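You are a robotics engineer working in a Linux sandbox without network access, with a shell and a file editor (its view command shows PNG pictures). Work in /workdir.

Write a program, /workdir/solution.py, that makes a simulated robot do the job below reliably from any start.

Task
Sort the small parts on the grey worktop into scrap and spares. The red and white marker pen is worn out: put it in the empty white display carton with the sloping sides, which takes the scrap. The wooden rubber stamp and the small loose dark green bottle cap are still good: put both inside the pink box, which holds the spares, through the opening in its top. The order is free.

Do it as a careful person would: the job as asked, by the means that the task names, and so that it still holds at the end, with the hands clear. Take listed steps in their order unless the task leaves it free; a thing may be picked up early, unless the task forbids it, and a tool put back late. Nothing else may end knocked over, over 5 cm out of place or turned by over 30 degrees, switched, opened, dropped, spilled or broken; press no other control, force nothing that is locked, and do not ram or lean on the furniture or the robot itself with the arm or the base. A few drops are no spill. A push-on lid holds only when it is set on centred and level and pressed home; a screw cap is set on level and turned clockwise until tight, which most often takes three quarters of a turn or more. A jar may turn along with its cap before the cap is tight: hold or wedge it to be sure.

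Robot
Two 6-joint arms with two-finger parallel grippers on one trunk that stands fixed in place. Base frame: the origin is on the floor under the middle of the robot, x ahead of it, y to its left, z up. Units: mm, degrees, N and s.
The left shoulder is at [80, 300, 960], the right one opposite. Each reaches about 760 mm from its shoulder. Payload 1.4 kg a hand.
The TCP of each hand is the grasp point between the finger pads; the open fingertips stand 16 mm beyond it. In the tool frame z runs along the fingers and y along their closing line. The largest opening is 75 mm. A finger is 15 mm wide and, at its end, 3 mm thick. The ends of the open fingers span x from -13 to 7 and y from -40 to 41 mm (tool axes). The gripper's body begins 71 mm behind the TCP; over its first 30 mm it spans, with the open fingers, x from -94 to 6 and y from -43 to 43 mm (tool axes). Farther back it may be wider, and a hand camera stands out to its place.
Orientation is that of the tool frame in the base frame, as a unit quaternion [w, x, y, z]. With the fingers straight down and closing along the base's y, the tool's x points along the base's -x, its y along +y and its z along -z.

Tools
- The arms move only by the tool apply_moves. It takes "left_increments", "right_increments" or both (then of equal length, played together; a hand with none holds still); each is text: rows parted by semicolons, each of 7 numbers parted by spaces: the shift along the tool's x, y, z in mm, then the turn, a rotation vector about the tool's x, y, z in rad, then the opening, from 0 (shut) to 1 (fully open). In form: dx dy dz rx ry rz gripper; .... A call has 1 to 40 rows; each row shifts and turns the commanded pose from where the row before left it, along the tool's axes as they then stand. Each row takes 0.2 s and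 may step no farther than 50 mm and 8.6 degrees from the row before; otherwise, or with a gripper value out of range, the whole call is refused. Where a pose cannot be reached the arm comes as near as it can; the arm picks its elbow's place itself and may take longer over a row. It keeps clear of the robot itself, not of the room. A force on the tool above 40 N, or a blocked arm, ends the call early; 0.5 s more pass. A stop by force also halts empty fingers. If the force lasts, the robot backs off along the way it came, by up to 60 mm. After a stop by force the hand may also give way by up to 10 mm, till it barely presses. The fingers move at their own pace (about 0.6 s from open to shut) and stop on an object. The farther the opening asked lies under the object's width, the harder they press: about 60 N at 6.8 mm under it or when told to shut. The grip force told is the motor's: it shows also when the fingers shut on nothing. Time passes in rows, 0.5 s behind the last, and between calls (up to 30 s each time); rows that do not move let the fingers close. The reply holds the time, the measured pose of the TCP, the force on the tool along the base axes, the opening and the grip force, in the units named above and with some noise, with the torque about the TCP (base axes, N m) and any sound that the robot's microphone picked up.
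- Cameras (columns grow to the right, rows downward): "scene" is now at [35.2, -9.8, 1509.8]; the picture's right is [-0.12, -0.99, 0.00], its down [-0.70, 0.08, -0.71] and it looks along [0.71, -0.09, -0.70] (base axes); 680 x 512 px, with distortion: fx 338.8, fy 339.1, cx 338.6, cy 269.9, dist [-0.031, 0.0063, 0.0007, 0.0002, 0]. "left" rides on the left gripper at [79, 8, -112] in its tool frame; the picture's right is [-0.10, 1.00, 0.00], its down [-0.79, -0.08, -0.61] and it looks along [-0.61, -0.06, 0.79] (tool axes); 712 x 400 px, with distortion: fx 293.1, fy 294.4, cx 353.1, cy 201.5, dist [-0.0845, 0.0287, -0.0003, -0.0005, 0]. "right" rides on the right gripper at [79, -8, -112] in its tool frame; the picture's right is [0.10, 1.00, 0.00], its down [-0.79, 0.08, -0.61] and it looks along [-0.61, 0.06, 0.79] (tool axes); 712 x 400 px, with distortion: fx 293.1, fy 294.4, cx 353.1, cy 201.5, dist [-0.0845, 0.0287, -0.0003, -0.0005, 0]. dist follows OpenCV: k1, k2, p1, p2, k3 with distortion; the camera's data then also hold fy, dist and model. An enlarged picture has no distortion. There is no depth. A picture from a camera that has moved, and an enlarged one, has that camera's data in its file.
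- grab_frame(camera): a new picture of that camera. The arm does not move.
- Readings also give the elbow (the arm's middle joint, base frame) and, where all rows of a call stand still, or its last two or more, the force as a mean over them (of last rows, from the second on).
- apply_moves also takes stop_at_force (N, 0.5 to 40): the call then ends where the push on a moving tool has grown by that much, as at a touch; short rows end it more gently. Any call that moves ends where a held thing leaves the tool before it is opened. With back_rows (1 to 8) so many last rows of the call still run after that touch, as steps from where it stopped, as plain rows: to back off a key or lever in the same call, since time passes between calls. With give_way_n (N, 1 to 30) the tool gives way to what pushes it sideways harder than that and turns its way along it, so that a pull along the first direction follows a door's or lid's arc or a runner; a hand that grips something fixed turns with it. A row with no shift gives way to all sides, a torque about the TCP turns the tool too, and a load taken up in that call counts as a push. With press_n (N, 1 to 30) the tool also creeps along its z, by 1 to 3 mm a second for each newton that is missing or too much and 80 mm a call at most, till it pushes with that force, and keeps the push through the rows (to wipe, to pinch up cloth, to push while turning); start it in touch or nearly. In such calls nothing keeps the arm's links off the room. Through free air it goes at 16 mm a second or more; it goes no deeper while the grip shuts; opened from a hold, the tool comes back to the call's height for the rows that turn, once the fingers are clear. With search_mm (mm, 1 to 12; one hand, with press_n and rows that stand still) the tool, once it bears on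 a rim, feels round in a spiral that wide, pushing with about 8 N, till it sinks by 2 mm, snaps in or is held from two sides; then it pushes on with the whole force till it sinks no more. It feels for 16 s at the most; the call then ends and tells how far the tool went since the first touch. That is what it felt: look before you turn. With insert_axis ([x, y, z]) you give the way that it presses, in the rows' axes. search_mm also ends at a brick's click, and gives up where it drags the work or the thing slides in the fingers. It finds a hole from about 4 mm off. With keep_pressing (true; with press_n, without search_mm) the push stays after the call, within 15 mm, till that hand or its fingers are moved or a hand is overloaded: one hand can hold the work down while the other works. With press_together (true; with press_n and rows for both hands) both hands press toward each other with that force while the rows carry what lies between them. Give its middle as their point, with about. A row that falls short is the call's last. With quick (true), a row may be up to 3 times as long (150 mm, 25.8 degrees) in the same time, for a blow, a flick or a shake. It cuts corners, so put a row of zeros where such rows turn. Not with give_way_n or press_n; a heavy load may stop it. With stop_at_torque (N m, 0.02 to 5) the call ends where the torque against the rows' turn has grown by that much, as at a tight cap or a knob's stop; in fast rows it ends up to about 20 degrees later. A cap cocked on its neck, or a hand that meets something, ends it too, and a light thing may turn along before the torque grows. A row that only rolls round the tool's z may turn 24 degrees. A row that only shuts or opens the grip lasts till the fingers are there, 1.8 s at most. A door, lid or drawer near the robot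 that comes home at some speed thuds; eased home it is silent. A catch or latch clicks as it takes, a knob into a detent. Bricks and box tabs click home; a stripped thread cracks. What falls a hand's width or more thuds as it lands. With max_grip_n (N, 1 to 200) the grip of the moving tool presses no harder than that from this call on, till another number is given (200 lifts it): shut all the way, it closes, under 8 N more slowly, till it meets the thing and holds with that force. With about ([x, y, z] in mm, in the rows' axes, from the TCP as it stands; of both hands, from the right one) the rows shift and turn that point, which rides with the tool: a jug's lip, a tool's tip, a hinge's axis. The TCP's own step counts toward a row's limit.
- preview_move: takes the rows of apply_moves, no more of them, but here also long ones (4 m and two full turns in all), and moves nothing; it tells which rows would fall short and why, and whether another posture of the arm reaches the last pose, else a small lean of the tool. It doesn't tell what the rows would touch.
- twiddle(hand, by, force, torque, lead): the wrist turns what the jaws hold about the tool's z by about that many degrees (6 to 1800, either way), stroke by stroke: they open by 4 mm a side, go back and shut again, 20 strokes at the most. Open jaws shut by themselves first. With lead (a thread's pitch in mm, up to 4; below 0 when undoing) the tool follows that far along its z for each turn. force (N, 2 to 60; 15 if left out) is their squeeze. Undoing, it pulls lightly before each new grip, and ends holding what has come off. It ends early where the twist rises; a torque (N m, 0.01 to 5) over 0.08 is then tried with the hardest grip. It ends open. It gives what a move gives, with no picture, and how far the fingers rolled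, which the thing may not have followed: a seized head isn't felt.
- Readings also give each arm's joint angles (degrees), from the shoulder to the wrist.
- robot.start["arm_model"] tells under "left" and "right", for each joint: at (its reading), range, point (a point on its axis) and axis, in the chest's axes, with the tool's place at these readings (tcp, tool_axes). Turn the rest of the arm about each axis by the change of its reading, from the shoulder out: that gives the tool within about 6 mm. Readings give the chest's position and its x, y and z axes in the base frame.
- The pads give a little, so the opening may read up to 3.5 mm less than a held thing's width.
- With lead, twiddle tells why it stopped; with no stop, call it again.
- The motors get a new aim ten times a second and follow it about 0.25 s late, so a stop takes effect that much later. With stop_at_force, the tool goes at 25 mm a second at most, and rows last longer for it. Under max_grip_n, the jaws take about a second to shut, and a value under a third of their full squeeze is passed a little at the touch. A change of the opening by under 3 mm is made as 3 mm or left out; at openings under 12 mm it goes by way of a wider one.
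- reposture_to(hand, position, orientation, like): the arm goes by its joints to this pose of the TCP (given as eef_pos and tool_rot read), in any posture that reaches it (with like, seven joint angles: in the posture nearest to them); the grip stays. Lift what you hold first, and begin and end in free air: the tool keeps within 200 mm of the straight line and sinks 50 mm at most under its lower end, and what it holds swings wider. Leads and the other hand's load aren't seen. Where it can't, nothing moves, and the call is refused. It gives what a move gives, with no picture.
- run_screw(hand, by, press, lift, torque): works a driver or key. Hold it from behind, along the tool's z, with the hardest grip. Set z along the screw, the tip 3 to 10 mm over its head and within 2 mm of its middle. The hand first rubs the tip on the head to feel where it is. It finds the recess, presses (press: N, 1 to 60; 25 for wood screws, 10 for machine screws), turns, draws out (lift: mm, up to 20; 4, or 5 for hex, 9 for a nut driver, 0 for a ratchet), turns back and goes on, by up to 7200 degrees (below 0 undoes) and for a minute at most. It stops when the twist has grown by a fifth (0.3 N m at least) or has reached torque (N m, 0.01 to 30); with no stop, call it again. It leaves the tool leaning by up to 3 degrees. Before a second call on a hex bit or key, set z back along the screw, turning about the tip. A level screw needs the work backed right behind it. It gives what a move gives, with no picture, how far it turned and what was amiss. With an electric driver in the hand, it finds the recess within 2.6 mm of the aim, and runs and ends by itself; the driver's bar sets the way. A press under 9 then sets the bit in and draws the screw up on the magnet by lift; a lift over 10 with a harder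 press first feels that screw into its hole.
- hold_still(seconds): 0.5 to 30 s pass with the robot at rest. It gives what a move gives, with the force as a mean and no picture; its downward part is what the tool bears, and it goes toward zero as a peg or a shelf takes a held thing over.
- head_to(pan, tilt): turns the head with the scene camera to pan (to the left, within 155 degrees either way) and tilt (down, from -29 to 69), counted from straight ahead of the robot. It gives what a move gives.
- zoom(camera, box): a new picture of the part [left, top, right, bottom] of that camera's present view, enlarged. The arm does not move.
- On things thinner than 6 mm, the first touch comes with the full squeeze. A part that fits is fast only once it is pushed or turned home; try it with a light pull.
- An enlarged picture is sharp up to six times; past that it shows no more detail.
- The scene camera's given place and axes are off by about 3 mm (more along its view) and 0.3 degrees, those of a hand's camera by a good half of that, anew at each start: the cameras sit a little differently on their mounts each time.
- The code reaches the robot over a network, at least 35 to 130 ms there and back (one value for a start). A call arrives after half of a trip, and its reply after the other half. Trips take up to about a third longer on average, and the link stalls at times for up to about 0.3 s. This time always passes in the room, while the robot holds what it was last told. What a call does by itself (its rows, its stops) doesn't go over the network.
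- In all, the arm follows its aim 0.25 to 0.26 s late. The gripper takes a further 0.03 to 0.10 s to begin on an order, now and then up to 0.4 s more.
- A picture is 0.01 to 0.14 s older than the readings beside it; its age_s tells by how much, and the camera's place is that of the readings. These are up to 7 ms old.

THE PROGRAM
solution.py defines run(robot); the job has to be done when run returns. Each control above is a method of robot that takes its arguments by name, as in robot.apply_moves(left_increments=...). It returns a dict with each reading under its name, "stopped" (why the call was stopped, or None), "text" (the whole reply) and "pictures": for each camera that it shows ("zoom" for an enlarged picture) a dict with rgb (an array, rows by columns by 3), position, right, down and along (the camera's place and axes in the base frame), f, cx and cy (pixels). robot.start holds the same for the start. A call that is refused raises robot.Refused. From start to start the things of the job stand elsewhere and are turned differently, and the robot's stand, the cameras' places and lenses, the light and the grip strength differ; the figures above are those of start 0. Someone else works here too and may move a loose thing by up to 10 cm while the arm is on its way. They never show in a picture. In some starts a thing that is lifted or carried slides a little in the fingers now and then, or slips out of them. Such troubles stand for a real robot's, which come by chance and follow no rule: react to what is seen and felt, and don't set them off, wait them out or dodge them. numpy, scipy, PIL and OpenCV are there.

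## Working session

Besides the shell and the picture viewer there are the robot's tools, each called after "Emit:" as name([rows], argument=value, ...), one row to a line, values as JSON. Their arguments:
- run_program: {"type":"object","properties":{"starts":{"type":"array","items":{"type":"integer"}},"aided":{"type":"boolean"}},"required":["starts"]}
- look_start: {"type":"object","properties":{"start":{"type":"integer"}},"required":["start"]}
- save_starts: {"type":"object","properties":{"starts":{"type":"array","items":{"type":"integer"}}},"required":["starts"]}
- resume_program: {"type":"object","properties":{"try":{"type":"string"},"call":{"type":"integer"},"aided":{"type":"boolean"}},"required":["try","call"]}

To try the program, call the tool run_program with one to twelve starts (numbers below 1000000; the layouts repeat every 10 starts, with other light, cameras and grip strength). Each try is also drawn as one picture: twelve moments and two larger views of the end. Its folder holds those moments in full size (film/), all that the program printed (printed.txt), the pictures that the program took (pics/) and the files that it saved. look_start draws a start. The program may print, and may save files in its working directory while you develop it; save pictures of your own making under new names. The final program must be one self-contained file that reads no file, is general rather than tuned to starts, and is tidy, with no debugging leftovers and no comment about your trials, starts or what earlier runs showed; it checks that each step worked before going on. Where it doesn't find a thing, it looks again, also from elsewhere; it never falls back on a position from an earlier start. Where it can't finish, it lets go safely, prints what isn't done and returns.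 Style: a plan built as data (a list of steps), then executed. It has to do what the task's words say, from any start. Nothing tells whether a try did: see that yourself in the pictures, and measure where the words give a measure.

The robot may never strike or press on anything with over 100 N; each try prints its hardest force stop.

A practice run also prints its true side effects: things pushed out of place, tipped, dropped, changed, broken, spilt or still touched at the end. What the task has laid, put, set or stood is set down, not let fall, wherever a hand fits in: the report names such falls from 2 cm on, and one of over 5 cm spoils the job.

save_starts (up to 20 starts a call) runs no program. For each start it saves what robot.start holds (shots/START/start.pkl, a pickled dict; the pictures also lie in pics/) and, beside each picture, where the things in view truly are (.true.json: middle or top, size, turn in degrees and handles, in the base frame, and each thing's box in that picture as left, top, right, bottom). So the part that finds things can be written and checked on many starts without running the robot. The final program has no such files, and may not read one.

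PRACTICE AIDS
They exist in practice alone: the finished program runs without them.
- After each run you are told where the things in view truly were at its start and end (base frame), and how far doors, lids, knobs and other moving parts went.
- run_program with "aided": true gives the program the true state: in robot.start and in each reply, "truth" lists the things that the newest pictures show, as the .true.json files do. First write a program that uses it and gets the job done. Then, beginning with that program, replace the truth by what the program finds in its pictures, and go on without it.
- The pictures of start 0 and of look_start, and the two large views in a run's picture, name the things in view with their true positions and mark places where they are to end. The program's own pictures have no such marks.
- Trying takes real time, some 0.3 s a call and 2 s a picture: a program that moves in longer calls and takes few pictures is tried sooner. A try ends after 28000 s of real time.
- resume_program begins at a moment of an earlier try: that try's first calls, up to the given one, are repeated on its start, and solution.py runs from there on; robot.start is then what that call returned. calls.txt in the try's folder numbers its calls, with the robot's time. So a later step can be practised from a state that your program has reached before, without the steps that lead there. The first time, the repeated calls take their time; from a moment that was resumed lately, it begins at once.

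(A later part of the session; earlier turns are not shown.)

```bash
cd /workdir && cat dev/p5_plan.py
```

```text
# ---------------------------------------------------------------- room for the hand

def hand_points(opening):
    """Points on the hand: those of the fingers' ends, and those of all the rest."""
    ends, rest = [], []
    heights, backs, thicknesses = np.array(FINGER, float)[::-1].T
    for z in (16, 12, 8, 4, 0, -5, -10, -15, -20, -25, -30, -40, -50, -60, -75):
        back, thick = np.interp(z, heights, backs), np.interp(z, heights, thicknesses)
        (ends if z >= -30 else rest).extend(
            (x, side * (opening / 2 + y), z) for x in (7, back) for y in (0, thick) for side in (-1, 1))
    rest += itertools.product((6,), np.linspace(-43, 43, 7), (-60, -80, -101))
    rest += itertools.product((-25, -60, -94), (-43, 0, 43), (-60, -101))
    rest += itertools.product(np.arange(-10, 75, 10), (-12, 12), (-116,))
    rest += [(x, y, z) for x, z in ((69, -122), (78, -113), (88, -104), (95, -111), (102, -119), (84, -138))
             for y in (-20, 0, 20)]
    rest += [(55 * np.cos(a) - 44, 55 * np.sin(a), z) for a in np.arange(10) * np.pi / 5 for z in (-150, -210)]
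    return np.array(ends, float), np.array(rest, float)


# Grades of clearance, from tight to ample: sideways and upward room in mm for the fingers'
# ends and a held thing, the same for the rest of the hand, and what making do with it costs.
GRADES = [((2, 0.5), (6, 4), 14.0), ((4, 1), (10, 7), 5.0), ((6, 1), (14, 11), 2.0), ((10, 1), (22, 16), 0.0)]
CELL, CORNER, CELLS = 2.0, np.array([100.0, -700.0]), (450, 700)


class Ground:
    """The part of the worktop on which the things of the job have been seen. Other things may stand beyond it."""

    def __init__(self):
        self.sightings = []
        self.unknown = np.zeros(CELLS, bool)
        self.spots = np.empty((0, 2))  # places where a thing may be set down for a while

    def extend(self, things):
        self.sightings += things.items()
        if not self.sightings:
            return
        corners = np.vstack([carry(pose, shape.corners) for shape, pose in self.sightings])
        (near, right, _), (far, left, _) = corners.min(0) - (20, 200, 0), corners.max(0) + (20, 120, 0)
        x, y = (CORNER[k] + CELL * index for k, index in enumerate(np.indices(CELLS)))
        self.unknown = (x > far) | ((x > near) & ((y < right) | (y > left)))
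        middles = np.array([pose[:2, 3] for _, pose in self.sightings])
        hull = ConvexHull(np.vstack([middles + step for step in ((15, 0), (0, 15), (-15, 0), (0, -15))])).equations
        spots = np.column_stack(grid(*(np.arange(*span, 10.0) for span in WORK_AREA)))
        self.spots = spots[(spots @ hull[:, :2].T + hull[:, 2]).max(1) < 2]


class Terrain:
    """The heights of the things on the worktop. What clears them can also leave straight upward."""

    def __init__(self, things, ground):
        self.heights, self.unknown, self.widenings = np.full(CELLS, TOP, np.float32), ground.unknown, {}
        for shape, pose in things.items():
            points = carry(pose, shape.skin)
            np.maximum.at(self.heights.reshape(-1), self.cells(points[:, 0], points[:, 1]), points[:, 2])

    @staticmethod
    def cells(x, y):
        row, column = (np.clip(((value - CORNER[k]) / CELL + 0.5).astype(np.int32), 0, CELLS[k] - 1)
                       for k, value in enumerate((x, y)))
        return row * CELLS[1] + column

    def widened(self, margin):
        if margin not in self.widenings:
            reach = np.arange(-(margin // CELL), margin // CELL + 1) * CELL
            disc = (np.hypot(*np.meshgrid(reach, reach)) <= margin + 0.9).astype(np.uint8)
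            self.widenings[margin] = np.where(self.unknown, TOP + 200, cv2.dilate(self.heights, disc)).reshape(-1)
        return self.widenings[margin]

    def lifts(self, poses, points, margins):
        """For each (sideways, upward) margin: how far each pose must rise for the points to keep it."""
        points = np.c_[points, np.ones(len(points))].T.astype(np.float32)
        poses = np.reshape(poses, (-1, 4, 4)).astype(np.float32)
        lifts = np.zeros((len(margins), len(poses)))
        for first in range(0, len(poses), 1000):
            x, y, z = (poses[first:first + 1000, k] @ points for k in range(3))
            cells = self.cells(x, y)
            for k, (sideways, upward) in enumerate(margins):
                lifts[k, first:first + 1000] = (self.widened(sideways)[cells] - z).max(1) + upward
        return lifts

    def hand_lifts(self, tools, opening):
        """For each grade of clearance: how far each pose of the hand must rise."""
        return np.maximum(*(self.lifts(tools, points, [grade[k] for grade in GRADES])
                            for k, points in enumerate(hand_points(opening))))


# ---------------------------------------------------------------- ways to hold and to set down

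@dataclass(eq=False)
class Part:
    """A thing to be put away, and the ways to hold it."""
    shape: Shape
    home: Shape
    width: float        # between the pads when it is held
    squeeze: float      # N
    open_to_take: float
    open_to_leave: float
    grips: np.ndarray   # poses of the tool in the thing's frame
    costs: np.ndarray   # of each grip
    twins: np.ndarray   # the motions that leave the thing as it is


def pen_part():
    place, tilt, flip, depth = grid([-40, -22, -8, 7, 36], np.arange(-30, 56, 5.0), [0, 180], [7.0, 5.0])
    grips = shift(place) @ pointing(flip, tilt)
    tips = carry(grips, np.array([(7.0, 0, 16), (-8.0, 0, 16)]))[..., 2].min(1)
    grips = shift(z=-tips - depth) @ grips @ shift(2)
    over_clip = place > 12
    costs = (place / 22.0) ** 2 + 3 * over_clip + 1.5 * (7 - depth) + (tilt / 35) ** 2
    return Part(PEN, CARTON, 17, 30, 44, 31, grips, costs, turn("x", np.arange(-15, 16, 7.5)))


def cap_part():
    height, tilt, depth = grid([14.0, 19.0, 22.0], np.arange(-60, 151, 5.0), [5.0, 8.0])
    grips = shift(z=height) @ pointing(0, tilt) @ shift(1, 0, -depth)
    costs = ((height - 17) / 4) ** 2 + (depth - 5) / 2
    spins = turn("z", np.arange(0, 360, 7.5))
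    return Part(CAP, BOX, 24, 15, 50, 30, grips, costs, np.concatenate([spins, shift(z=28) @ turn("x", 180) @ spins]))


def stamp_part():
    yaw, tilt, roll, depth = grid(np.arange(0, 360, 10.0), np.r_[-30:40:10, 40:70:5, 70:130:10], [-15, 0, 15], [3, 7])
    grips = shift(z=61) @ pointing(yaw, tilt) @ turn("z", roll) @ shift((9 - depth) / 2, 0, -depth)
    return Part(STAMP, BOX, 32, 30, 62, 45, grips, np.abs(roll) / 6 + (depth - 3) / 3, np.eye(4)[None])


PARTS = {part.shape: part for part in (pen_part(), cap_part(), stamp_part())}
SLOT_MIDDLE = sum(SLOT) / 2
FLOORS = {BOX: 4.0, CARTON: 3.0}


def laid(shape, frames, attitudes, level):
    """The thing in each attitude, with its middle over its frame's origin and its lowest point at that level."""
    settled = np.array([shape.settled(attitude) for attitude in attitudes])
    return (shift(z=level) @ frames[:, None] @ settled).reshape(-1, 4, 4)


def berths(shape, end):
    """Poses in which to let a thing go, in its container's frame, and their costs.

    The cap and the stamp share the opening of the box: end tells which end of it is meant."""
    if shape is PEN:
        x, y, yaw = grid([-24, -12, 0, 12, 24], [-20, -10, 0, 10], np.r_[54:127:6, 234:307:6])
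        pitch, roll = grid([-16, -8, 0, 8, 16], [-30, -15, 0, 15, 30])
        attitudes, costs = turn("y", pitch) @ turn("x", roll), np.abs(pitch) / 2.5 + np.abs(roll) / 20
    elif shape is CAP:
        x, y, yaw = grid(SLOT_MIDDLE + np.arange(-10, 11, 2), end * np.array([24, 31, 38]), np.arange(0, 360, 7.5))
        pitch, roll = grid([-8, 0, 8, 16], [-12, 0, 12])
        attitudes, costs = turn("y", -pitch) @ turn("x", roll), (pitch ** 2 + roll ** 2) / 50
    else:
        x, y, yaw = grid([SLOT_MIDDLE], end * np.array([17, 20, 23]), [80, 90, 100, 260, 270, 280])
        pitch, roll = grid([-10, 0, 10], [-10, 0, 10])
        attitudes, costs = turn("y", pitch) @ turn("x", roll), np.hypot(pitch, roll) / 2.5
    poses = laid(shape, shift(x, y) @ turn("z", yaw), attitudes, FLOORS[PARTS[shape].home])
    costs = np.tile(costs, len(x))
    if shape is PEN:
        to_front_lip = carry(poses, shape.corners)[..., 1].min(1) - CARTON.corners[:, 1].min()
        costs += 12 * ramp(to_front_lip, 18, 4) ** 2
    return poses, costs


def stopovers(shape, spots, lying):
    """Poses in which to let a thing go on the worktop, their costs, and the poses it then settles in."""
    step = {PEN: 20, CAP: 10, STAMP: 30}[shape]
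    spot, yaw = grid(np.arange(len(spots)), np.arange(0, 180 if shape is STAMP and not lying else 360, step))
    frames = shift(*spots[spot].T) @ turn("z", yaw)
    upright = shape.rests[0][0]
    ways = [(upright, upright, 0.0)]
    if lying and shape is STAMP:
        ways += [(turn("x", tilt), upright, 4.0) for tilt in (-18, 18)] + [(shape.rests[1][0],) * 2 + (0.0,)]
    released, settled, costs = zip(*ways)
    return laid(shape, frames, released, TOP), np.tile(costs, len(frames)), laid(shape, frames, settled, TOP)


def combined(poses, grips):
    """Every pose with every grip: (poses, grips, 4, 4)."""
    product = poses.reshape(-1, 4).astype(np.float32) @ np.hstack(grips).astype(np.float32)
    return product.reshape(len(poses), 4, len(grips), 4).swapaxes(1, 2)


def posture_costs(arm, tools, rise):
    """The cost of the arm's postures at the poses and that far above them; infinite where out of reach."""
    joints, room = arm.inverse(tools)
    above = tools.copy()
    above[..., 2, 3] += rise
    room = np.minimum(room, arm.inverse(above)[1] + 3)
    costs = 12 * ramp(room, 14, 0) ** 2 + (joints[..., 4] / 50) ** 2 + (joints[..., 5] / 90) ** 2
    for mishap in arm.mishaps[1:]:  # one mishap may be chance
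        costs += 5 * ramp(np.linalg.norm(tools[..., :3, :3] - mishap[:3, :3], axis=(-2, -1)), 0.5, 0.1)
    return np.where(room > 3, costs, np.inf)


def in_reach(arm, tools):
    near = (tools[..., 2, 2] < -0.2) & (np.abs(tools[..., 2, 1]) < 0.55)
    near[near] = arm.inverse(tools[near])[1] > 3
    return near


def taking_costs(arm, part, terrain, poses, grips):
    """The cost of taking the thing at each pose with each grip."""
    tools = combined(poses, grips)
    costs = np.full(tools.shape[:2], np.inf)
    able = in_reach(arm, tools)
    fits = terrain.hand_lifts(tools[able], part.open_to_take) <= 0.1
    clearance = np.where(fits, np.array([[grade[2]] for grade in GRADES]), np.inf).min(0)
    costs[able] = clearance + posture_costs(arm, tools[able], 45)
    return costs


def leaving_costs(arm, part, terrain, poses, grips, rise):
    """The cost of letting the thing go at each pose with each grip, and how far above the pose that must be."""
    own = terrain.lifts(poses, part.shape.hull, [(grade[0][0], -2.0) for grade in GRADES])
    usable = own[0] < 40
    costs, drops = np.full((2, len(poses), len(grips)), np.inf)
    if usable.any():
        tools = combined(poses[usable], grips)
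        able = in_reach(arm, tools)
        where = np.flatnonzero(usable)[np.nonzero(able)[0]], np.nonzero(able)[1]
        tools = tools[able]
        lifts = np.maximum(terrain.hand_lifts(tools, part.open_to_leave - 6), 0)
        each = 0.35 * lifts + 2.5 * np.maximum(lifts - 14, 0) + np.array([[grade[2]] for grade in GRADES])
        each[(lifts > 40) | (own[:, where[0]] > lifts)] = np.inf
        drops[where] = lifts[each.argmin(0), np.arange(len(tools))]
        tools[:, 2, 3] += drops[where]
        costs[where] = each.min(0) + posture_costs(arm, tools, np.maximum(rise - drops[where], 20))
    return costs, drops


# ---------------------------------------------------------------- the plan

STOPOVER_COST = 16.0
DEAD_END_COST = 200.0   # of a place on the worktop from which no way leads on
CAP_FIRST_COST = 12.0   # the cap may roll to where the stamp is to stand


@dataclass
class Step:
    """Take a thing with one hand and set it down: in its container, or on the worktop on its way there."""
    shape: Shape
    side: str
    container: Shape     # None for the worktop
    end: int             # of the box's opening
    grasp: np.ndarray    # pose of the tool, in the frame of the thing as it lies
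    goal: np.ndarray     # pose in which the thing is let go
    cost: float


class Planner:
    """Chooses hands, grips and places by their costs, for the things as they lie.

    With a holder, the plan begins with the thing that this arm holds already."""

    def __init__(self, arms, things, ground, holder=None):
        self.arms, self.things, self.ground, self.holder, self.terrains = arms, dict(things), ground, holder, {}
        if holder:
            self.things[holder.holding] = holder.origin

    def moved(self, shape, pose):
        return Planner(self.arms, {**self.things, shape: pose}, self.ground)

    def terrain(self, without=None):
        if without not in self.terrains:
            things = {shape: pose for shape, pose in self.things.items() if shape is not without}
            self.terrains[without] = Terrain(things, self.ground)
        return self.terrains[without]

    def taking(self, arm, part):
        """The grips on a thing, the least cost of taking it with each, and the grasp that has it."""
        if self.holder:
            return self.holder.grip[None], np.array([0.0 if arm is self.holder else np.inf]), self.holder.grip[None]
        costs = taking_costs(arm, part, self.terrain(), self.things[part.shape] @ part.twins, part.grips)
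        return part.grips, costs.min(0) + part.costs, part.twins[costs.argmin(0)] @ part.grips

    def leaving(self, arm, part, grips, goals, goal_costs, rise):
        """For each grip: the least cost of setting the thing down, and the goal that has it."""
        best = []
        for some in np.array_split(grips, len(grips) * len(goals) // 300000 + 1):
            costs = leaving_costs(arm, part, self.terrain(part.shape), goals, some, rise)[0] + goal_costs[:, None]
            best.append((costs.min(0), goals[costs.argmin(0)]))
        return tuple(map(np.concatenate, zip(*best)))

    def berths(self, part, end):
        poses, costs = berths(part.shape, end)
        return self.things[part.home] @ poses, costs, 65 if part.home is BOX else 45

    def transfer(self, arm, part, container, end, goals):
        """The best step from where the thing lies to one of the goals; None if there is none."""
        grips, costs, grasps = self.taking(arm, part)
        able = np.flatnonzero(costs < min(costs.min() + 14, 1e9))
        if not len(able):
            return None
        more, poses = self.leaving(arm, part, grips[able], *goals)
        k = (costs[able] + more).argmin()
        cost = costs[able[k]] + more[k]
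        return cheapest([Step(part.shape, arm.side, container, end, grasps[able[k]], poses[k], cost)])

    def goals(self, step):
        """The poses that would do for a step's goal, their costs, and the room needed above them."""
        if step.container:
            return self.berths(PARTS[step.shape], step.end)
        changes = np.column_stack(grid([0], [0], [0], [-4, 0, 4], [-4, 0, 4], [-10, 0, 10]))
        poses = nudge(middle_of(step.shape, step.goal), changes) @ step.goal
        poses[:, 2, 3] += TOP - carry(poses, step.shape.corners)[..., 2].min(1)
        return poses, np.abs(changes) @ [0, 0, 0, 1, 1, 0.3], 45

    def renew(self, arm, step):
        """The step with the grasp that is best now."""
        return self.transfer(arm, PARTS[step.shape], step.container, step.end, self.goals(step))

    def release(self, arm, step, steady):
        """The best pose of the tool for letting go of the held thing; None if there is none.

        steady is the cost of each mm and each degree by which the hand would have to change its place."""
        poses, costs, rise = self.goals(step)
        more, drops = leaving_costs(arm, PARTS[arm.holding], self.terrain(), poses, arm.grip[None], rise)
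        changes = poses @ arm.grip - arm.pose
        costs = costs + more[:, 0] + steady * (np.linalg.norm(changes[:, :2, 3], axis=1)
                                               + 40 * np.linalg.norm(changes[:, :3, :3], axis=(1, 2)))
        k = costs.argmin()
        return shift(z=drops[k, 0]) @ poses[k] @ arm.grip if np.isfinite(costs[k]) else None

    def free_spots(self, shape):
        """A few places on the worktop where the thing has room to stand for a while."""
        angle, radius = grid(np.arange(16) * np.pi / 8, (shape.radius + 18) * np.array([0.5, 1.0]))
        ring = np.c_[radius * np.cos(angle), radius * np.sin(angle), np.full(len(angle), TOP)]
        free = self.terrain(shape).lifts(shift(*self.ground.spots.T), ring, [(10, 0)])[0] < 0.5
        spots = [self.things[shape][:2, 3]]
        for spot in sorted(self.ground.spots[free], key=self.farthest_reach):
            if len(spots) < (15 if shape is CAP else 7) and all(np.hypot(*spot - other) > 45 for other in spots[1:]):
                spots.append(spot)
        return np.array(spots)

    def farthest_reach(self, spot):
        return max(np.hypot(*spot - arm.base[:2]) for arm in self.arms)

    def stops(self, part, end):
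        """Poses on the worktop as goals for a thing, with the costs of taking it on from there to its container."""
        shape, terrain = part.shape, self.terrain(part.shape)
        goals, goal_costs, settled = stopovers(shape, self.free_spots(shape), self.things[shape][2, 2] < 0.9)
        tables = []
        for arm in self.arms if part.home in self.things else ():
            take = taking_costs(arm, part, terrain, settled, part.grips) + part.costs
            useful = np.flatnonzero(take.min(0) < 14)
            if len(useful):
                leave = leaving_costs(arm, part, terrain, goals, part.grips[useful], 45)[0] + goal_costs[:, None]
                finish = self.leaving(arm, part, part.grips[useful], *self.berths(part, end))[0]
                tables.append((take[:, useful], leave, finish))
        onward = np.full(len(goals), DEAD_END_COST)
        for _ in range(2):
            for take, leave, finish in tables:
                further = (leave + onward[:, None]).min(0) + STOPOVER_COST
                onward = np.minimum(onward, (take + np.minimum(finish, further)).min(1))
        return goals, goal_costs + onward + STOPOVER_COST, 45

    def way(self, shape, end, stops=2):
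        """The steps that take one thing to its container, with so many stops at most; None if there are none."""
        part = PARTS[shape]
        step = cheapest(self.transfer(arm, part, part.home, end, self.berths(part, end)) for arm in self.arms)
        if stops and (step is None or step.cost > STOPOVER_COST + 10):
            goals = self.stops(part, end)
            step = cheapest([step] + [self.transfer(arm, part, None, end, goals) for arm in self.arms])
        if step is None or step.container:
            return step and [step]
        onward = self.moved(shape, come_to_rest(shape, step.goal)).way(shape, end, stops - 1)
        return onward and [step] + onward

    def set_aside(self):
        """The step that sets the held thing down on the worktop; None if there is none."""
        part = PARTS[self.holder.holding]
        return cheapest(self.transfer(self.holder, part, None, end, self.stops(part, end))
                        for end in self.ends(part.shape))

    def ends(self, shape):
        """The ends of the box's opening that a thing may take."""
        if shape is PEN:
            return [0]
        other = STAMP if shape is CAP else CAP
        if is_home(other, self.things):
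            return [-1 if middle_of(other, invert(self.things[BOX]) @ self.things[other])[1] > 0 else 1]
        return [-1, 1]

    def plan(self, shapes):
        """The steps that put away as many of these things as can be, in the easiest order."""
        queue, least = [(0.0, [], self, tuple(shapes))], {}
        while True:
            queue.sort(key=lambda entry: entry[0] + sum(least.get(shape, 0) for shape in entry[3]))
            cost, steps, planner, left = queue.pop(0)
            if not left:
                return steps
            queue.append((cost + 1000 * len(left), steps, planner, ()))
            for shape in [planner.holder.holding] if planner.holder else left:
                for end in planner.ends(shape):
                    way = planner.way(shape, end)
                    if way:
                        least[shape] = min(least.get(shape, np.inf), way[0].cost + 2)
                        after = planner.moved(shape, come_to_rest(shape, way[-1].goal, PARTS[shape].home))
                        more = way[0].cost + CAP_FIRST_COST * (shape is CAP and STAMP in left)
                        queue.append((cost + more, steps + way, after, tuple(s for s in left if s is not shape)))


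def cheapest(steps):
    return min((step for step in steps if step and step.cost < np.inf), key=lambda step: step.cost, default=None)


def come_to_rest(shape, pose, container=None):
    """Where a thing will lie that is let go in that pose, over the worktop or in a container."""
    upright = shape.rests[0][0]
    frame = pose @ invert(upright)
    if frame[2, 2] > 0.8:
        yaw = np.degrees(np.arctan2(frame[1, 0] - frame[0, 1], frame[0, 0] + frame[1, 1]))
        pose = shift(*frame[:3, 3]) @ turn("z", yaw) @ upright
    return shift(z=TOP + FLOORS.get(container, 0) - carry(pose, shape.corners)[:, 2].min()) @ pose


def middle_of(shape, pose):
    return carry(pose, shape.middle[None])[0]


def lies_at(shape, pose, things):
    return shape in things and np.linalg.norm(middle_of(shape, things[shape]) - middle_of(shape, pose)) < 15


def lies_over(points, container, pose):
    """Whether all the points are within the container's outline, seen from above."""
    return (np.abs(carry(invert(pose), points)[:, :2]) < container.corners[:, :2].max(0) + 6).all()


def is_home(shape, things):
    """Whether the thing rests on the floor of its container."""
    if shape not in PARTS or shape not in things or PARTS[shape].home not in things:
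        return False
    home, corners = PARTS[shape].home, carry(things[shape], shape.corners)
    return lies_over(corners, home, things[home]) and corners[:, 2].min() < TOP + 15
```

```bash
cd /workdir && cat dev/p6_scene.py; grep -n -i "open(\|pickle\|truth\|debug\|start [0-9]\|trial\|imwrite" solution.py; cp solution.py dev/good3.py; mkdir -p dev/v4 && cp dev/p?_*.py dev/v4/
```

```text
# ---------------------------------------------------------------- where the things are

# How far the hand may be from where it is thought to be, as spreads for a Freedom.
WIDE, NEAR, CLOSE = ((mm,) * 3 + (degrees,) * 3 for mm, degrees in ((9, 3), (4, 1.2), (2, 0.6)))
HEAD_POSES = [(0, 48), (-25, 50), (25, 50)]
LIKELY, CLEAR = 1.25, 1.6  # how well a thing has to fit a picture to count as found, and to be beyond doubt
ENOUGH = {BOX: 1.55, CARTON: 1.35, STAMP: 1.8, CAP: 1.8, PEN: 1.75}  # and how well to end the search for it
UNMOVED = 0.2              # what it adds to the fit if a thing is found where it was before


class Scene:
    """Where the things are, kept up to date from the pictures. A held thing is not among them."""

    def __init__(self, robot):
        self.robot, self.things, self.rng = robot, {}, np.random.default_rng(0)
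        self.head = self.whole = self.wide = None

    def turn_head(self, head):
        if head != self.head:
            self.robot.head_to(pan=head[0], tilt=head[1])
            self.whole, self.head = View(self.robot.grab_frame(camera="scene")["pictures"]["scene"]), head
        self.wide = self.zoom(np.array([590.0, head[0] * 9.0, TOP]), 0.58, self.wide and self.wide.grey)

    def zoom(self, point, half_width, grey):
        """An enlarged picture round a point; its half width is given as a tangent."""
        half = self.whole.focal[0] * half_width * np.array([1, 0.753])
        centre = np.clip(self.whole.project(point[None])[0], half, self.whole.rgb.shape[1::-1] - half)
        box = [int(value) for value in (*(centre - half), *(centre + half))]
        return View(self.robot.zoom(camera="scene", box=box)["pictures"]["zoom"], grey)

    def move(self, shape, pose):
        """Notes a thing's new pose; what is in a container goes along with it."""
        for part in PARTS:
            if PARTS[part].home is shape and is_home(part, self.things):
                self.things[part] = pose @ invert(self.things[shape]) @ self.things[part]
        self.things[shape] = pose

    @staticmethod
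    def spot(view, shape, guess, known):
        """Looks for a thing in a picture, first where it is guessed to be. Gives how well it fits, and its pose."""
        screens = screens_of(known, shape)
        places = [(shape.rests[:1], WORK_AREA, TOP), (shape.rests[1:], WORK_AREA, TOP)]
        if shape in PARTS and BOX in known:
            on_top = [(middle - 80, middle + 80) for middle in known[BOX][:2, 3]]
            places.insert(1, (shape.rests, on_top, TOP + BOX.corners[:, 2].max()))
        found = [(0.0, None) if guess is None else settle(view, shape, guess, screens)]
        for rests, area, level in places:
            if max(quality for quality, _ in found) < ENOUGH[shape]:
                found += [settle(view, shape, pose, screens)
                          for _, pose in search(view, shape, rests, area, level, screens)
                          if level == TOP or lies_over(middle_of(shape, pose)[None], BOX, known[BOX])]
        return max(found, key=lambda entry: entry[0])

    def find(self, shape, known):
        """Spots a thing with the head camera, and then once more in an enlarged picture of that place."""
        quality, pose = self.spot(self.wide, shape, self.things.get(shape), known)
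        if quality > LIKELY - 0.4:
            close = self.zoom(middle_of(shape, pose), max(0.17, shape.radius / 400), self.wide.grey)
            closer, pose = self.spot(close, shape, pose, known)
            quality = max(quality, closer) + UNMOVED * lies_at(shape, pose, self.things)
        return quality, pose

    def survey(self, shapes):
        """Finds the things anew, from other head poses too if need be. Those that are not found are forgotten.

        What was put into a container may be hidden there, and stays there unless it clearly shows elsewhere."""
        seen = {}
        for head in HEAD_POSES:
            self.turn_head(head)
            for shape in [shape for shape in shapes if shape not in seen]:
                put_away = is_home(shape, self.things)
                quality, pose = self.find(shape, seen)
                if quality > (CLEAR if put_away else LIKELY):
                    self.move(shape, pose)
                if quality > LIKELY or put_away:
                    seen[shape] = self.things[shape]
            if len(seen) == len(shapes):
                break
        self.things.clear()
        self.things.update(seen)

    def look(self, arm, target, spread):
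        """Finds from the hand's picture where the hand and its load truly are, unless the target is not met.

        Gives the picture, the things that are met in their places, and those that plainly are not there."""
        view = View(self.robot.grab_frame(camera=arm.side)["pictures"][arm.side], arm.grey)
        arm.grey, arm.read = view.grey, view.pose @ invert(arm.mount)
        view.pose = arm.pose @ arm.mount
        view.cover(fingers(arm.width) + PALM, arm.pose)
        if arm.holding:
            self.look_at_load(arm, view)
            view.cover(arm.holding.solids, arm.pose @ invert(arm.grip))
        camera = Freedom(view.pose, spread, arm.pose[:3, 3])
        align(view, camera, self.things, self.rng)
        freedoms = {shape: Freedom(pose, on_level(2.0, 1.0)) for shape, pose in self.things.items()}
        support = fit_edges(view, camera, freedoms)
        met, gone = set(), set()
        for shape, (share, count) in support.items():
            marks = Marks(shape, freedoms[shape].fitted(), camera.fitted()[:3, 3], screens_of(self.things, shape))
            if shape in PARTS and marks.tint(view, camera.fitted()) < 0.12:
                share = 0.0
            if share >= 0.45 and count >= 12:
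                met.add(shape)
            if share < 0.25 and count >= 50:
                gone.add(shape)
        if target in met or (met and target is None):
            view.pose = camera.fitted()
            arm.correct(view.pose @ invert(arm.mount))
            for shape in [shape for shape in SHAPES if shape in met]:
                self.move(shape, freedoms[shape].fitted())
        return view, met, gone

    def look_at_load(self, arm, view):
        """Finds how the held thing sits in the fingers: it may have slid or turned."""
        load = invert(arm.grip)
        screens = [(shape.solids, invert(arm.pose) @ pose) for shape, pose in self.things.items()]
        for spread in ((2.5, 1.0, 2.5, 1.5, 5.0, 1.5), (7.0, 1.5, 7.0, 4.0, 15.0, 4.0)):
            camera = Freedom(arm.mount, spread, np.zeros(3))
            align(view, camera, {arm.holding: load}, self.rng, screens)
            share, count = fit_edges(view, camera, {arm.holding: Freedom(load, FIXED)}, screens)[arm.holding]
            if share >= 0.6 and count >= 30:
                arm.grip = arm.grip @ camera.fitted() @ invert(arm.mount)
                break

    def scout(self, arm, shapes):
        """Looks for things with a hand's camera."""
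        view, _, _ = self.look(arm, None, WIDE)
        for shape in shapes:
            quality, pose = self.spot(view, shape, None, self.things)
            if quality > CLEAR:
                self.things[shape] = pose
```

Emit:
run_program(starts=[300,301,302,303,304,305,306,307,308,309])

```text
start 300: the program ran to its end; ended at 440 s after 193 calls; force stops 0; side effects: none; picture: runs/024_start300/film.png
truly, at the start (base frame, mm): rubber stamp middle [438.0, 158.0, 909.0], turned -127.0 degrees; pink sweets box middle [608.0, 73.0, 897.0], turned 104.0 degrees; marker pen middle [433.0, -86.0, 879.0], turned -148.0 degrees; display carton middle [616.0, -218.0, 917.0], turned -83.0 degrees; lid middle [450.0, -226.0, 884.0], turned -90.0 degrees; spray bottle middle [530.0, 510.0, 1075.0], turned 10.0 degrees; microfibre cloth middle [611.0, -562.0, 873.0], its own corners [[434.0, -404.0, 873.0], [455.0, -727.0, 874.0], [777.0, -713.0, 873.0], [757.0, -391.0, 875.0]], 100% lying open; cleaning cupboard drawer middle [587.0, -561.0, 740.0], slid to 0.0 (shut 0.0, open 445.0); top side unit drawer middle [587.0, -10.0, 744.0], slid to 0.0 (shut 0.0, open 445.0)
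truly, at the end (base frame, mm): rubber stamp middle [619.0, 99.0, 913.0], turned -156.0 degrees; pink sweets box middle [608.0, 73.0, 897.0], turned 104.0 degrees; marker pen middle [613.0, -218.0, 882.0], turned -174.0 degrees; display carton middle [616.0, -218.0, 917.0], turned -83.0 degrees; lid middle [566.0, 72.0, 886.0], turned -81.0 degrees; sponge middle [445.0, 605.0, 956.0]; spray bottle trigger middle [494.0, 504.0, 1165.0], turned to -0.0 degrees (shut 0.0, open 20.0); spray bottle middle [530.0, 510.0, 1075.0], turned 10.0 degrees
truly, parts that move: cleaning cupboard drawer slides from 0 (shut) to 445 (open) mm: 0 at the start, 0 to 0 on the way, 0 at the end; top side unit drawer slides from 0 (shut) to 445 (open) mm: 0 at the start, 0 to 0 on the way, 0 at the end; spray bottle trigger turns from 0 (shut) to 20 (open) degrees: -0 at the start, -0 to -0 on the way, -0 at the end; barcode scanner trigger turns from 0 (shut) to 12 (open) degrees: -0 at the start, -0 to -0 on the way, -0 at the end; second side unit drawer slides from 0 (shut) to 445 (open) mm: 0 at the start, 0 to 0 on the way, 0 at the end

start 301: the program ran to its end; ended at 460 s after 196 calls; force stops 0; side effects: none; picture: runs/024_start301/film.png
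truly, at the start (base frame, mm): rubber stamp middle [549.0, 198.0, 909.0], turned 76.0 degrees; pink sweets box middle [653.0, 51.0, 897.0], turned -93.0 degrees; marker pen middle [466.0, -153.0, 879.0], turned 23.0 degrees; display carton middle [642.0, -214.0, 917.0], turned 29.0 degrees; lid middle [500.0, -239.0, 884.0], turned -90.0 degrees; spray bottle middle [580.0, 510.0, 1075.0], turned 10.0 degrees; microfibre cloth middle [661.0, -562.0, 873.0], its own corners [[484.0, -404.0, 873.0], [505.0, -727.0, 874.0], [827.0, -713.0, 873.0], [807.0, -391.0, 875.0]], 100% lying open; spray bottle trigger middle [544.0, 504.0, 1165.0], turned to -0.0 degrees (shut 0.0, open 20.0); cleaning cupboard drawer middle [637.0, -561.0, 740.0], slid to 0.0 (shut 0.0, open 445.0); top side unit drawer middle [637.0, -10.0, 744.0], slid to 0.0 (shut 0.0, open 445.0); shampoo bottle middle [730.0, 493.0, 1030.0], turned 58.0 degrees; ink pad middle [850.0, -219.0, 878.0], turned -90.0 degrees; barcode scanner trigger middle [797.0, 125.0, 995.0], turned to -0.0 degrees (shut 0.0, open 12.0)
truly, at the end (base frame, mm): rubber stamp middle [666.0, 34.0, 913.0], turned 7.0 degrees; pink sweets box middle [653.0, 51.0, 897.0], turned -93.0 degrees; marker pen middle [649.0, -226.0, 882.0], turned -25.0 degrees; display carton middle [642.0, -214.0, 917.0], turned 29.0 degrees; sponge middle [495.0, 605.0, 956.0]; spray bottle trigger middle [544.0, 504.0, 1165.0], turned to -0.0 degrees (shut 0.0, open 20.0); spray bottle middle [580.0, 510.0, 1075.0], turned 10.0 degrees
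truly, parts that move: spray bottle trigger turns from 0 (shut) to 20 (open) degrees: -0 at the start, -0 to -0 on the way, -0 at the end; cleaning cupboard drawer slides from 0 (shut) to 445 (open) mm: 0 at the start, 0 to 0 on the way, 0 at the end; top side unit drawer slides from 0 (shut) to 445 (open) mm: 0 at the start, 0 to 0 on the way, 0 at the end; barcode scanner trigger turns from 0 (shut) to 12 (open) degrees: -0 at the start, -0 to -0 on the way, -0 at the end; second side unit drawer slides from 0 (shut) to 445 (open) mm: 0 at the start, 0 to 0 on the way, 0 at the end

start 302: the program ran to its end; ended at 464 s after 196 calls; force stops 0; side effects: none; picture: runs/024_start302/film.png
truly, at the start (base frame, mm): rubber stamp middle [516.0, 201.0, 909.0], turned -93.0 degrees; pink sweets box middle [627.0, 32.0, 897.0], turned -93.0 degrees; marker pen middle [461.0, -3.0, 879.0], turned 1.0 degrees; display carton middle [580.0, -184.0, 917.0], turned -175.0 degrees; lid middle [450.0, -242.0, 884.0], turned -90.0 degrees; sponge middle [445.0, 605.0, 956.0]; spray bottle middle [530.0, 510.0, 1075.0], turned 10.0 degrees; spray bottle trigger middle [494.0, 504.0, 1165.0], turned to -0.0 degrees (shut 0.0, open 20.0); microfibre cloth middle [611.0, -562.0, 873.0], its own corners [[434.0, -404.0, 873.0], [455.0, -727.0, 874.0], [777.0, -713.0, 873.0], [757.0, -391.0, 875.0]], 100% lying open; cleaning cupboard drawer middle [587.0, -561.0, 740.0], slid to 0.0 (shut 0.0, open 445.0); top side unit drawer middle [587.0, -10.0, 744.0], slid to 0.0 (shut 0.0, open 445.0)
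truly, at the end (base frame, mm): rubber stamp middle [639.0, 14.0, 913.0], turned -172.0 degrees; pink sweets box middle [627.0, 32.0, 897.0], turned -93.0 degrees; marker pen middle [590.0, -177.0, 881.0], turned -61.0 degrees; display carton middle [580.0, -186.0, 917.0], turned -174.0 degrees; sponge middle [445.0, 605.0, 956.0]; spray bottle trigger middle [494.0, 504.0, 1165.0], turned to -0.0 degrees (shut 0.0, open 20.0); spray bottle middle [530.0, 510.0, 1075.0], turned 10.0 degrees; microfibre cloth middle [611.0, -562.0, 873.0], its own corners [[434.0, -404.0, 873.0], [455.0, -727.0, 874.0], [777.0, -713.0, 873.0], [757.0, -391.0, 875.0]], 100% lying open
truly, parts that move: spray bottle trigger turns from 0 (shut) to 20 (open) degrees: -0 at the start, -0 to -0 on the way, -0 at the end; cleaning cupboard drawer slides from 0 (shut) to 445 (open) mm: 0 at the start, 0 to 0 on the way, 0 at the end; top side unit drawer slides from 0 (shut) to 445 (open) mm: 0 at the start, 0 to 0 on the way, 0 at the end; barcode scanner trigger turns from 0 (shut) to 12 (open) degrees: -0 at the start, -0 to -0 on the way, -0 at the end; second side unit drawer slides from 0 (shut) to 445 (open) mm: 0 at the start, 0 to 0 on the way, 0 at the end; third side unit drawer slides from 0 (shut) to 445 (open) mm: 0 at the start, 0 to 0 on the way, 0 at the end

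start 303: the program ran to its end; ended at 619 s after 237 calls; force stops 0; side effects: none; picture: runs/024_start303/film.png
truly, at the start (base frame, mm): rubber stamp middle [548.0, 110.0, 909.0], turned -16.0 degrees; pink sweets box middle [690.0, 43.0, 897.0], turned 93.0 degrees; marker pen middle [516.0, -170.0, 879.0], turned 43.0 degrees; display carton middle [656.0, -279.0, 917.0], turned -4.0 degrees; lid middle [500.0, -310.0, 884.0], turned -90.0 degrees; spray bottle middle [580.0, 460.0, 1075.0], turned 10.0 degrees; spray bottle trigger middle [544.0, 454.0, 1165.0], turned to -0.0 degrees (shut 0.0, open 20.0); top side unit drawer middle [637.0, -60.0, 744.0], slid to 0.0 (shut 0.0, open 445.0); microfibre cloth middle [661.0, -612.0, 873.0], its own corners [[484.0, -454.0, 873.0], [505.0, -777.0, 874.0], [827.0, -763.0, 873.0], [807.0, -441.0, 875.0]], 100% lying open; cleaning cupboard drawer middle [637.0, -611.0, 740.0], slid to 0.0 (shut 0.0, open 445.0); shampoo bottle middle [759.0, 480.0, 1030.0], turned -161.0 degrees; ink pad middle [850.0, -290.0, 878.0], turned -90.0 degrees; second side unit drawer middle [637.0, -60.0, 609.0], slid to 0.0 (shut 0.0, open 445.0)
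truly, at the end (base frame, mm): rubber stamp middle [702.0, 66.0, 913.0], turned -8.0 degrees; pink sweets box middle [690.0, 43.0, 897.0], turned 93.0 degrees; marker pen middle [672.0, -304.0, 883.0], turned -65.0 degrees; display carton middle [656.0, -279.0, 917.0], turned -4.0 degrees; lid middle [653.0, 57.0, 886.0], turned -76.0 degrees; sponge middle [495.0, 555.0, 956.0]; spray bottle trigger middle [544.0, 454.0, 1165.0], turned to -0.0 degrees (shut 0.0, open 20.0); spray bottle middle [580.0, 460.0, 1075.0], turned 10.0 degrees
truly, parts that move: spray bottle trigger turns from 0 (shut) to 20 (open) degrees: -0 at the start, -0 to -0 on the way, -0 at the end; top side unit drawer slides from 0 (shut) to 445 (open) mm: 0 at the start, 0 to 0 on the way, 0 at the end; cleaning cupboard drawer slides from 0 (shut) to 445 (open) mm: 0 at the start, 0 to 0 on the way, 0 at the end; second side unit drawer slides from 0 (shut) to 445 (open) mm: 0 at the start, 0 to 0 on the way, 0 at the end; barcode scanner trigger turns from 0 (shut) to 12 (open) degrees: -0 at the start, -0 to -0 on the way, -0 at the end; third side unit drawer slides from 0 (shut) to 445 (open) mm: 0 at the start, 0 to 0 on the way, 0 at the end

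start 304: the program ran to its end; ended at 412 s after 190 calls; force stops 0; side effects: none; picture: runs/024_start304/film.png
truly, at the start (base frame, mm): rubber stamp middle [444.0, -61.0, 909.0], turned 166.0 degrees; pink sweets box middle [577.0, 36.0, 897.0], turned 167.0 degrees; marker pen middle [473.0, -193.0, 879.0], turned -12.0 degrees; display carton middle [655.0, -176.0, 917.0], turned 158.0 degrees; lid middle [500.0, -273.0, 884.0], turned -90.0 degrees; spray bottle middle [580.0, 510.0, 1075.0], turned 10.0 degrees; microfibre cloth middle [661.0, -562.0, 873.0], its own corners [[484.0, -404.0, 873.0], [505.0, -727.0, 874.0], [827.0, -713.0, 873.0], [807.0, -391.0, 875.0]], 100% lying open; cleaning cupboard drawer middle [637.0, -561.0, 740.0], slid to 0.0 (shut 0.0, open 445.0); shampoo bottle middle [692.0, 533.0, 1030.0], turned -14.0 degrees; top side unit drawer middle [637.0, -10.0, 744.0], slid to 0.0 (shut 0.0, open 445.0); ink pad middle [850.0, -253.0, 878.0], turned -90.0 degrees
truly, at the end (base frame, mm): rubber stamp middle [560.0, 58.0, 913.0], turned -112.0 degrees; pink sweets box middle [577.0, 36.0, 897.0], turned 167.0 degrees; marker pen middle [664.0, -164.0, 882.0], turned 32.0 degrees; display carton middle [655.0, -176.0, 917.0], turned 158.0 degrees; lid middle [559.0, 7.0, 886.0], turned -180.0 degrees; sponge middle [495.0, 605.0, 956.0]; spray bottle trigger middle [544.0, 504.0, 1165.0], turned to -0.0 degrees (shut 0.0, open 20.0); spray bottle middle [580.0, 510.0, 1075.0], turned 10.0 degrees
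truly, parts that move: cleaning cupboard drawer slides from 0 (shut) to 445 (open) mm: 0 at the start, 0 to 0 on the way, 0 at the end; top side unit drawer slides from 0 (shut) to 445 (open) mm: 0 at the start, 0 to 0 on the way, 0 at the end; spray bottle trigger turns from 0 (shut) to 20 (open) degrees: -0 at the start, -0 to -0 on the way, -0 at the end; barcode scanner trigger turns from 0 (shut) to 12 (open) degrees: -0 at the start, -0 to -0 on the way, -0 at the end; second side unit drawer slides from 0 (shut) to 445 (open) mm: 0 at the start, 0 to 0 on the way, 0 at the end; third side unit drawer slides from 0 (shut) to 445 (open) mm: 0 at the start, 0 to 0 on the way, 0 at the end

start 305: the program ran to its end; ended at 437 s after 186 calls; force stops 0; side effects: none; picture: runs/024_start305/film.png
truly, at the start (base frame, mm): rubber stamp middle [527.0, 287.0, 909.0], turned -82.0 degrees; pink sweets box middle [655.0, 232.0, 897.0], turned -12.0 degrees; marker pen middle [451.0, 39.0, 879.0], turned 119.0 degrees; display carton middle [653.0, 38.0, 917.0], turned -72.0 degrees; lid middle [500.0, -70.0, 884.0], turned -90.0 degrees; sponge middle [495.0, 655.0, 956.0]; microfibre cloth middle [661.0, -512.0, 873.0], its own corners [[484.0, -354.0, 873.0], [505.0, -677.0, 874.0], [827.0, -663.0, 873.0], [807.0, -341.0, 875.0]], 100% lying open; cleaning cupboard drawer middle [637.0, -511.0, 740.0], slid to 0.0 (shut 0.0, open 445.0); spray bottle middle [580.0, 560.0, 1075.0], turned 10.0 degrees; spray bottle trigger middle [544.0, 554.0, 1165.0], turned to -0.0 degrees (shut 0.0, open 20.0); top side unit drawer middle [637.0, 40.0, 744.0], slid to 0.0 (shut 0.0, open 445.0)
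truly, at the end (base frame, mm): rubber stamp middle [662.0, 215.0, 913.0], turned -91.0 degrees; pink sweets box middle [655.0, 232.0, 897.0], turned -12.0 degrees; marker pen middle [660.0, 35.0, 883.0], turned -136.0 degrees; display carton middle [652.0, 41.0, 917.0], turned -72.0 degrees; lid middle [701.0, 262.0, 886.0], turned -71.0 degrees; sponge middle [495.0, 655.0, 956.0]; spray bottle trigger middle [544.0, 554.0, 1165.0], turned to -0.0 degrees (shut 0.0, open 20.0); spray bottle middle [580.0, 560.0, 1075.0], turned 10.0 degrees
truly, parts that move: cleaning cupboard drawer slides from 0 (shut) to 445 (open) mm: 0 at the start, 0 to 0 on the way, 0 at the end; spray bottle trigger turns from 0 (shut) to 20 (open) degrees: -0 at the start, -0 to -0 on the way, -0 at the end; top side unit drawer slides from 0 (shut) to 445 (open) mm: 0 at the start, 0 to 0 on the way, 0 at the end; barcode scanner trigger turns from 0 (shut) to 12 (open) degrees: -0 at the start, -0 to -0 on the way, -0 at the end; second side unit drawer slides from 0 (shut) to 445 (open) mm: 0 at the start, 0 to 0 on the way, 0 at the end; third side unit drawer slides from 0 (shut) to 445 (open) mm: 0 at the start, 0 to 0 on the way, 0 at the end

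start 306: the program ran to its end; ended at 448 s after 189 calls; force stops 0; side effects: none; picture: runs/024_start306/film.png
truly, at the start (base frame, mm): rubber stamp middle [453.0, 268.0, 909.0], turned -70.0 degrees; pink sweets box middle [605.0, 269.0, 897.0], turned 105.0 degrees; marker pen middle [541.0, 59.0, 879.0], turned -75.0 degrees; display carton middle [660.0, 13.0, 917.0], turned 0.0 degrees; lid middle [500.0, -67.0, 884.0], turned -90.0 degrees; microfibre cloth middle [661.0, -512.0, 873.0], its own corners [[484.0, -354.0, 873.0], [505.0, -677.0, 874.0], [827.0, -663.0, 873.0], [807.0, -341.0, 875.0]], 100% lying open; cleaning cupboard drawer middle [637.0, -511.0, 740.0], slid to 0.0 (shut 0.0, open 445.0); spray bottle middle [580.0, 560.0, 1075.0], turned 10.0 degrees; sponge middle [495.0, 655.0, 956.0]; top side unit drawer middle [637.0, 40.0, 744.0], slid to 0.0 (shut 0.0, open 445.0); spray bottle trigger middle [544.0, 554.0, 1165.0], turned to -0.0 degrees (shut 0.0, open 20.0)
truly, at the end (base frame, mm): rubber stamp middle [618.0, 294.0, 913.0], turned -155.0 degrees; pink sweets box middle [605.0, 269.0, 897.0], turned 105.0 degrees; marker pen middle [662.0, -3.0, 882.0], turned -54.0 degrees; display carton middle [660.0, 13.0, 917.0], turned 0.0 degrees; lid middle [561.0, 273.0, 886.0], turned -66.0 degrees; sponge middle [495.0, 655.0, 956.0]; spray bottle trigger middle [544.0, 554.0, 1165.0], turned to -0.0 degrees (shut 0.0, open 20.0); spray bottle middle [580.0, 560.0, 1075.0], turned 10.0 degrees
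truly, parts that move: cleaning cupboard drawer slides from 0 (shut) to 445 (open) mm: 0 at the start, 0 to 0 on the way, 0 at the end; top side unit drawer slides from 0 (shut) to 445 (open) mm: 0 at the start, 0 to 0 on the way, 0 at the end; spray bottle trigger turns from 0 (shut) to 20 (open) degrees: -0 at the start, -0 to -0 on the way, -0 at the end; barcode scanner trigger turns from 0 (shut) to 12 (open) degrees: -0 at the start, -0 to -0 on the way, -0 at the end; second side unit drawer slides from 0 (shut) to 445 (open) mm: 0 at the start, 0 to 0 on the way, 0 at the end; third side unit drawer slides from 0 (shut) to 445 (open) mm: 0 at the start, 0 to 0 on the way, 0 at the end

start 307: the program ran to its end; ended at 642 s after 268 calls; force stops 0; side effects: none; picture: runs/024_start307/film.png
truly, at the start (base frame, mm): rubber stamp middle [511.0, 265.0, 909.0], turned -63.0 degrees; pink sweets box middle [581.0, 102.0, 897.0], turned 126.0 degrees; marker pen middle [451.0, 171.0, 879.0], turned 98.0 degrees; display carton middle [645.0, -123.0, 917.0], turned 75.0 degrees; lid middle [500.0, -126.0, 884.0], turned -90.0 degrees; sponge middle [495.0, 605.0, 956.0]; spray bottle middle [580.0, 510.0, 1075.0], turned 10.0 degrees; spray bottle trigger middle [544.0, 504.0, 1165.0], turned to -0.0 degrees (shut 0.0, open 20.0); microfibre cloth middle [661.0, -562.0, 873.0], its own corners [[484.0, -404.0, 873.0], [505.0, -727.0, 874.0], [827.0, -713.0, 873.0], [807.0, -391.0, 875.0]], 100% lying open; cleaning cupboard drawer middle [637.0, -561.0, 740.0], slid to 0.0 (shut 0.0, open 445.0); top side unit drawer middle [637.0, -10.0, 744.0], slid to 0.0 (shut 0.0, open 445.0)
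truly, at the end (base frame, mm): rubber stamp middle [580.0, 131.0, 913.0], turned -133.0 degrees; pink sweets box middle [581.0, 102.0, 897.0], turned 127.0 degrees; marker pen middle [654.0, -125.0, 881.0], turned 165.0 degrees; display carton middle [645.0, -123.0, 917.0], turned 75.0 degrees; lid middle [539.0, 100.0, 888.0], turned -103.0 degrees; sponge middle [495.0, 605.0, 956.0]; spray bottle trigger middle [544.0, 504.0, 1165.0], turned to -0.0 degrees (shut 0.0, open 20.0); spray bottle middle [580.0, 510.0, 1075.0], turned 10.0 degrees
truly, parts that move: spray bottle trigger turns from 0 (shut) to 20 (open) degrees: -0 at the start, -0 to -0 on the way, -0 at the end; cleaning cupboard drawer slides from 0 (shut) to 445 (open) mm: 0 at the start, 0 to 0 on the way, 0 at the end; top side unit drawer slides from 0 (shut) to 445 (open) mm: 0 at the start, 0 to 0 on the way, 0 at the end; barcode scanner trigger turns from 0 (shut) to 12 (open) degrees: -0 at the start, -0 to -0 on the way, -0 at the end; second side unit drawer slides from 0 (shut) to 445 (open) mm: 0 at the start, 0 to 0 on the way, 0 at the end; third side unit drawer slides from 0 (shut) to 445 (open) mm: 0 at the start, 0 to 0 on the way, 0 at the end
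Planning anew: the marker pen is not where it was

start 308: the program ran to its end; ended at 453 s after 199 calls; force stops 0; side effects: none; picture: runs/024_start308/film.png
truly, at the start (base frame, mm): rubber stamp middle [449.0, 132.0, 909.0], turned -104.0 degrees; pink sweets box middle [585.0, 85.0, 897.0], turned 36.0 degrees; marker pen middle [457.0, -25.0, 879.0], turned -95.0 degrees; display carton middle [599.0, -169.0, 917.0], turned -4.0 degrees; lid middle [450.0, -228.0, 884.0], turned -90.0 degrees; spray bottle middle [530.0, 560.0, 1075.0], turned 10.0 degrees; top side unit drawer middle [587.0, 40.0, 744.0], slid to 0.0 (shut 0.0, open 445.0); microfibre cloth middle [611.0, -512.0, 873.0], its own corners [[434.0, -354.0, 873.0], [455.0, -677.0, 874.0], [777.0, -663.0, 873.0], [757.0, -341.0, 875.0]], 100% lying open; cleaning cupboard drawer middle [587.0, -511.0, 740.0], slid to 0.0 (shut 0.0, open 445.0); spray bottle trigger middle [494.0, 554.0, 1165.0], turned to -0.0 degrees (shut 0.0, open 20.0); barcode scanner trigger middle [747.0, 136.0, 995.0], turned to -0.0 degrees (shut 0.0, open 12.0); shampoo bottle middle [696.0, 549.0, 1030.0], turned -91.0 degrees; barcode scanner middle [780.0, 142.0, 966.0], turned -80.0 degrees; second side unit drawer middle [587.0, 40.0, 609.0], slid to 0.0 (shut 0.0, open 445.0)
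truly, at the end (base frame, mm): rubber stamp middle [608.0, 85.0, 913.0], turned -64.0 degrees; pink sweets box middle [585.0, 85.0, 897.0], turned 36.0 degrees; marker pen middle [621.0, -170.0, 882.0], turned -106.0 degrees; display carton middle [599.0, -169.0, 917.0], turned -4.0 degrees; lid middle [595.0, 143.0, 886.0], turned 46.0 degrees; sponge middle [445.0, 655.0, 956.0]; spray bottle trigger middle [494.0, 554.0, 1165.0], turned to -0.0 degrees (shut 0.0, open 20.0); spray bottle middle [530.0, 560.0, 1075.0], turned 10.0 degrees; microfibre cloth middle [611.0, -512.0, 873.0], its own corners [[434.0, -354.0, 873.0], [455.0, -677.0, 874.0], [777.0, -663.0, 873.0], [757.0, -341.0, 875.0]], 100% lying open
truly, parts that move: top side unit drawer slides from 0 (shut) to 445 (open) mm: 0 at the start, 0 to 0 on the way, 0 at the end; cleaning cupboard drawer slides from 0 (shut) to 445 (open) mm: 0 at the start, 0 to 0 on the way, 0 at the end; spray bottle trigger turns from 0 (shut) to 20 (open) degrees: -0 at the start, -0 to -0 on the way, -0 at the end; barcode scanner trigger turns from 0 (shut) to 12 (open) degrees: -0 at the start, -0 to -0 on the way, -0 at the end; second side unit drawer slides from 0 (shut) to 445 (open) mm: 0 at the start, 0 to 0 on the way, 0 at the end; third side unit drawer slides from 0 (shut) to 445 (open) mm: 0 at the start, 0 to 0 on the way, 0 at the end

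start 309: the program ran to its end; ended at 421 s after 190 calls; force stops 0; side effects: none; picture: runs/024_start309/film.png
truly, at the start (base frame, mm): rubber stamp middle [406.0, 147.0, 909.0], turned 153.0 degrees; pink sweets box middle [589.0, 156.0, 897.0], turned -32.0 degrees; marker pen middle [482.0, -30.0, 879.0], turned 87.0 degrees; display carton middle [608.0, -202.0, 917.0], turned 69.0 degrees; lid middle [450.0, -223.0, 884.0], turned -90.0 degrees; sponge middle [445.0, 605.0, 956.0]; spray bottle middle [530.0, 510.0, 1075.0], turned 10.0 degrees; spray bottle trigger middle [494.0, 504.0, 1165.0], turned to -0.0 degrees (shut 0.0, open 20.0); microfibre cloth middle [611.0, -562.0, 873.0], its own corners [[434.0, -404.0, 873.0], [455.0, -727.0, 874.0], [777.0, -713.0, 873.0], [757.0, -391.0, 875.0]], 100% lying open; cleaning cupboard drawer middle [587.0, -561.0, 740.0], slid to 0.0 (shut 0.0, open 445.0); top side unit drawer middle [587.0, -10.0, 744.0], slid to 0.0 (shut 0.0, open 445.0); shampoo bottle middle [697.0, 480.0, 1030.0], turned -100.0 degrees
truly, at the end (base frame, mm): rubber stamp middle [591.0, 131.0, 913.0], turned -132.0 degrees; pink sweets box middle [589.0, 156.0, 897.0], turned -32.0 degrees; marker pen middle [614.0, -194.0, 882.0], turned -39.0 degrees; display carton middle [608.0, -202.0, 917.0], turned 69.0 degrees; lid middle [614.0, 170.0, 888.0], turned -69.0 degrees; sponge middle [445.0, 605.0, 956.0]; spray bottle trigger middle [494.0, 504.0, 1165.0], turned to -0.0 degrees (shut 0.0, open 20.0); spray bottle middle [530.0, 510.0, 1075.0], turned 10.0 degrees; microfibre cloth middle [611.0, -562.0, 873.0], its own corners [[434.0, -404.0, 873.0], [455.0, -727.0, 874.0], [777.0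, -713.0, 873.0], [757.0, -391.0, 875.0]], 100% lying open
truly, parts that move: spray bottle trigger turns from 0 (shut) to 20 (open) degrees: -0 at the start, -0 to -0 on the way, -0 at the end; cleaning cupboard drawer slides from 0 (shut) to 445 (open) mm: 0 at the start, 0 to 0 on the way, 0 at the end; top side unit drawer slides from 0 (shut) to 445 (open) mm: 0 at the start, 0 to 0 on the way, 0 at the end; barcode scanner trigger turns from 0 (shut) to 12 (open) degrees: -0 at the start, -0 to -0 on the way, -0 at the end; second side unit drawer slides from 0 (shut) to 445 (open) mm: 0 at the start, 0 to 0 on the way, 0 at the end; third side unit drawer slides from 0 (shut) to 445 (open) mm: 0 at the start, 0 to 0 on the way, 0 at the end
```

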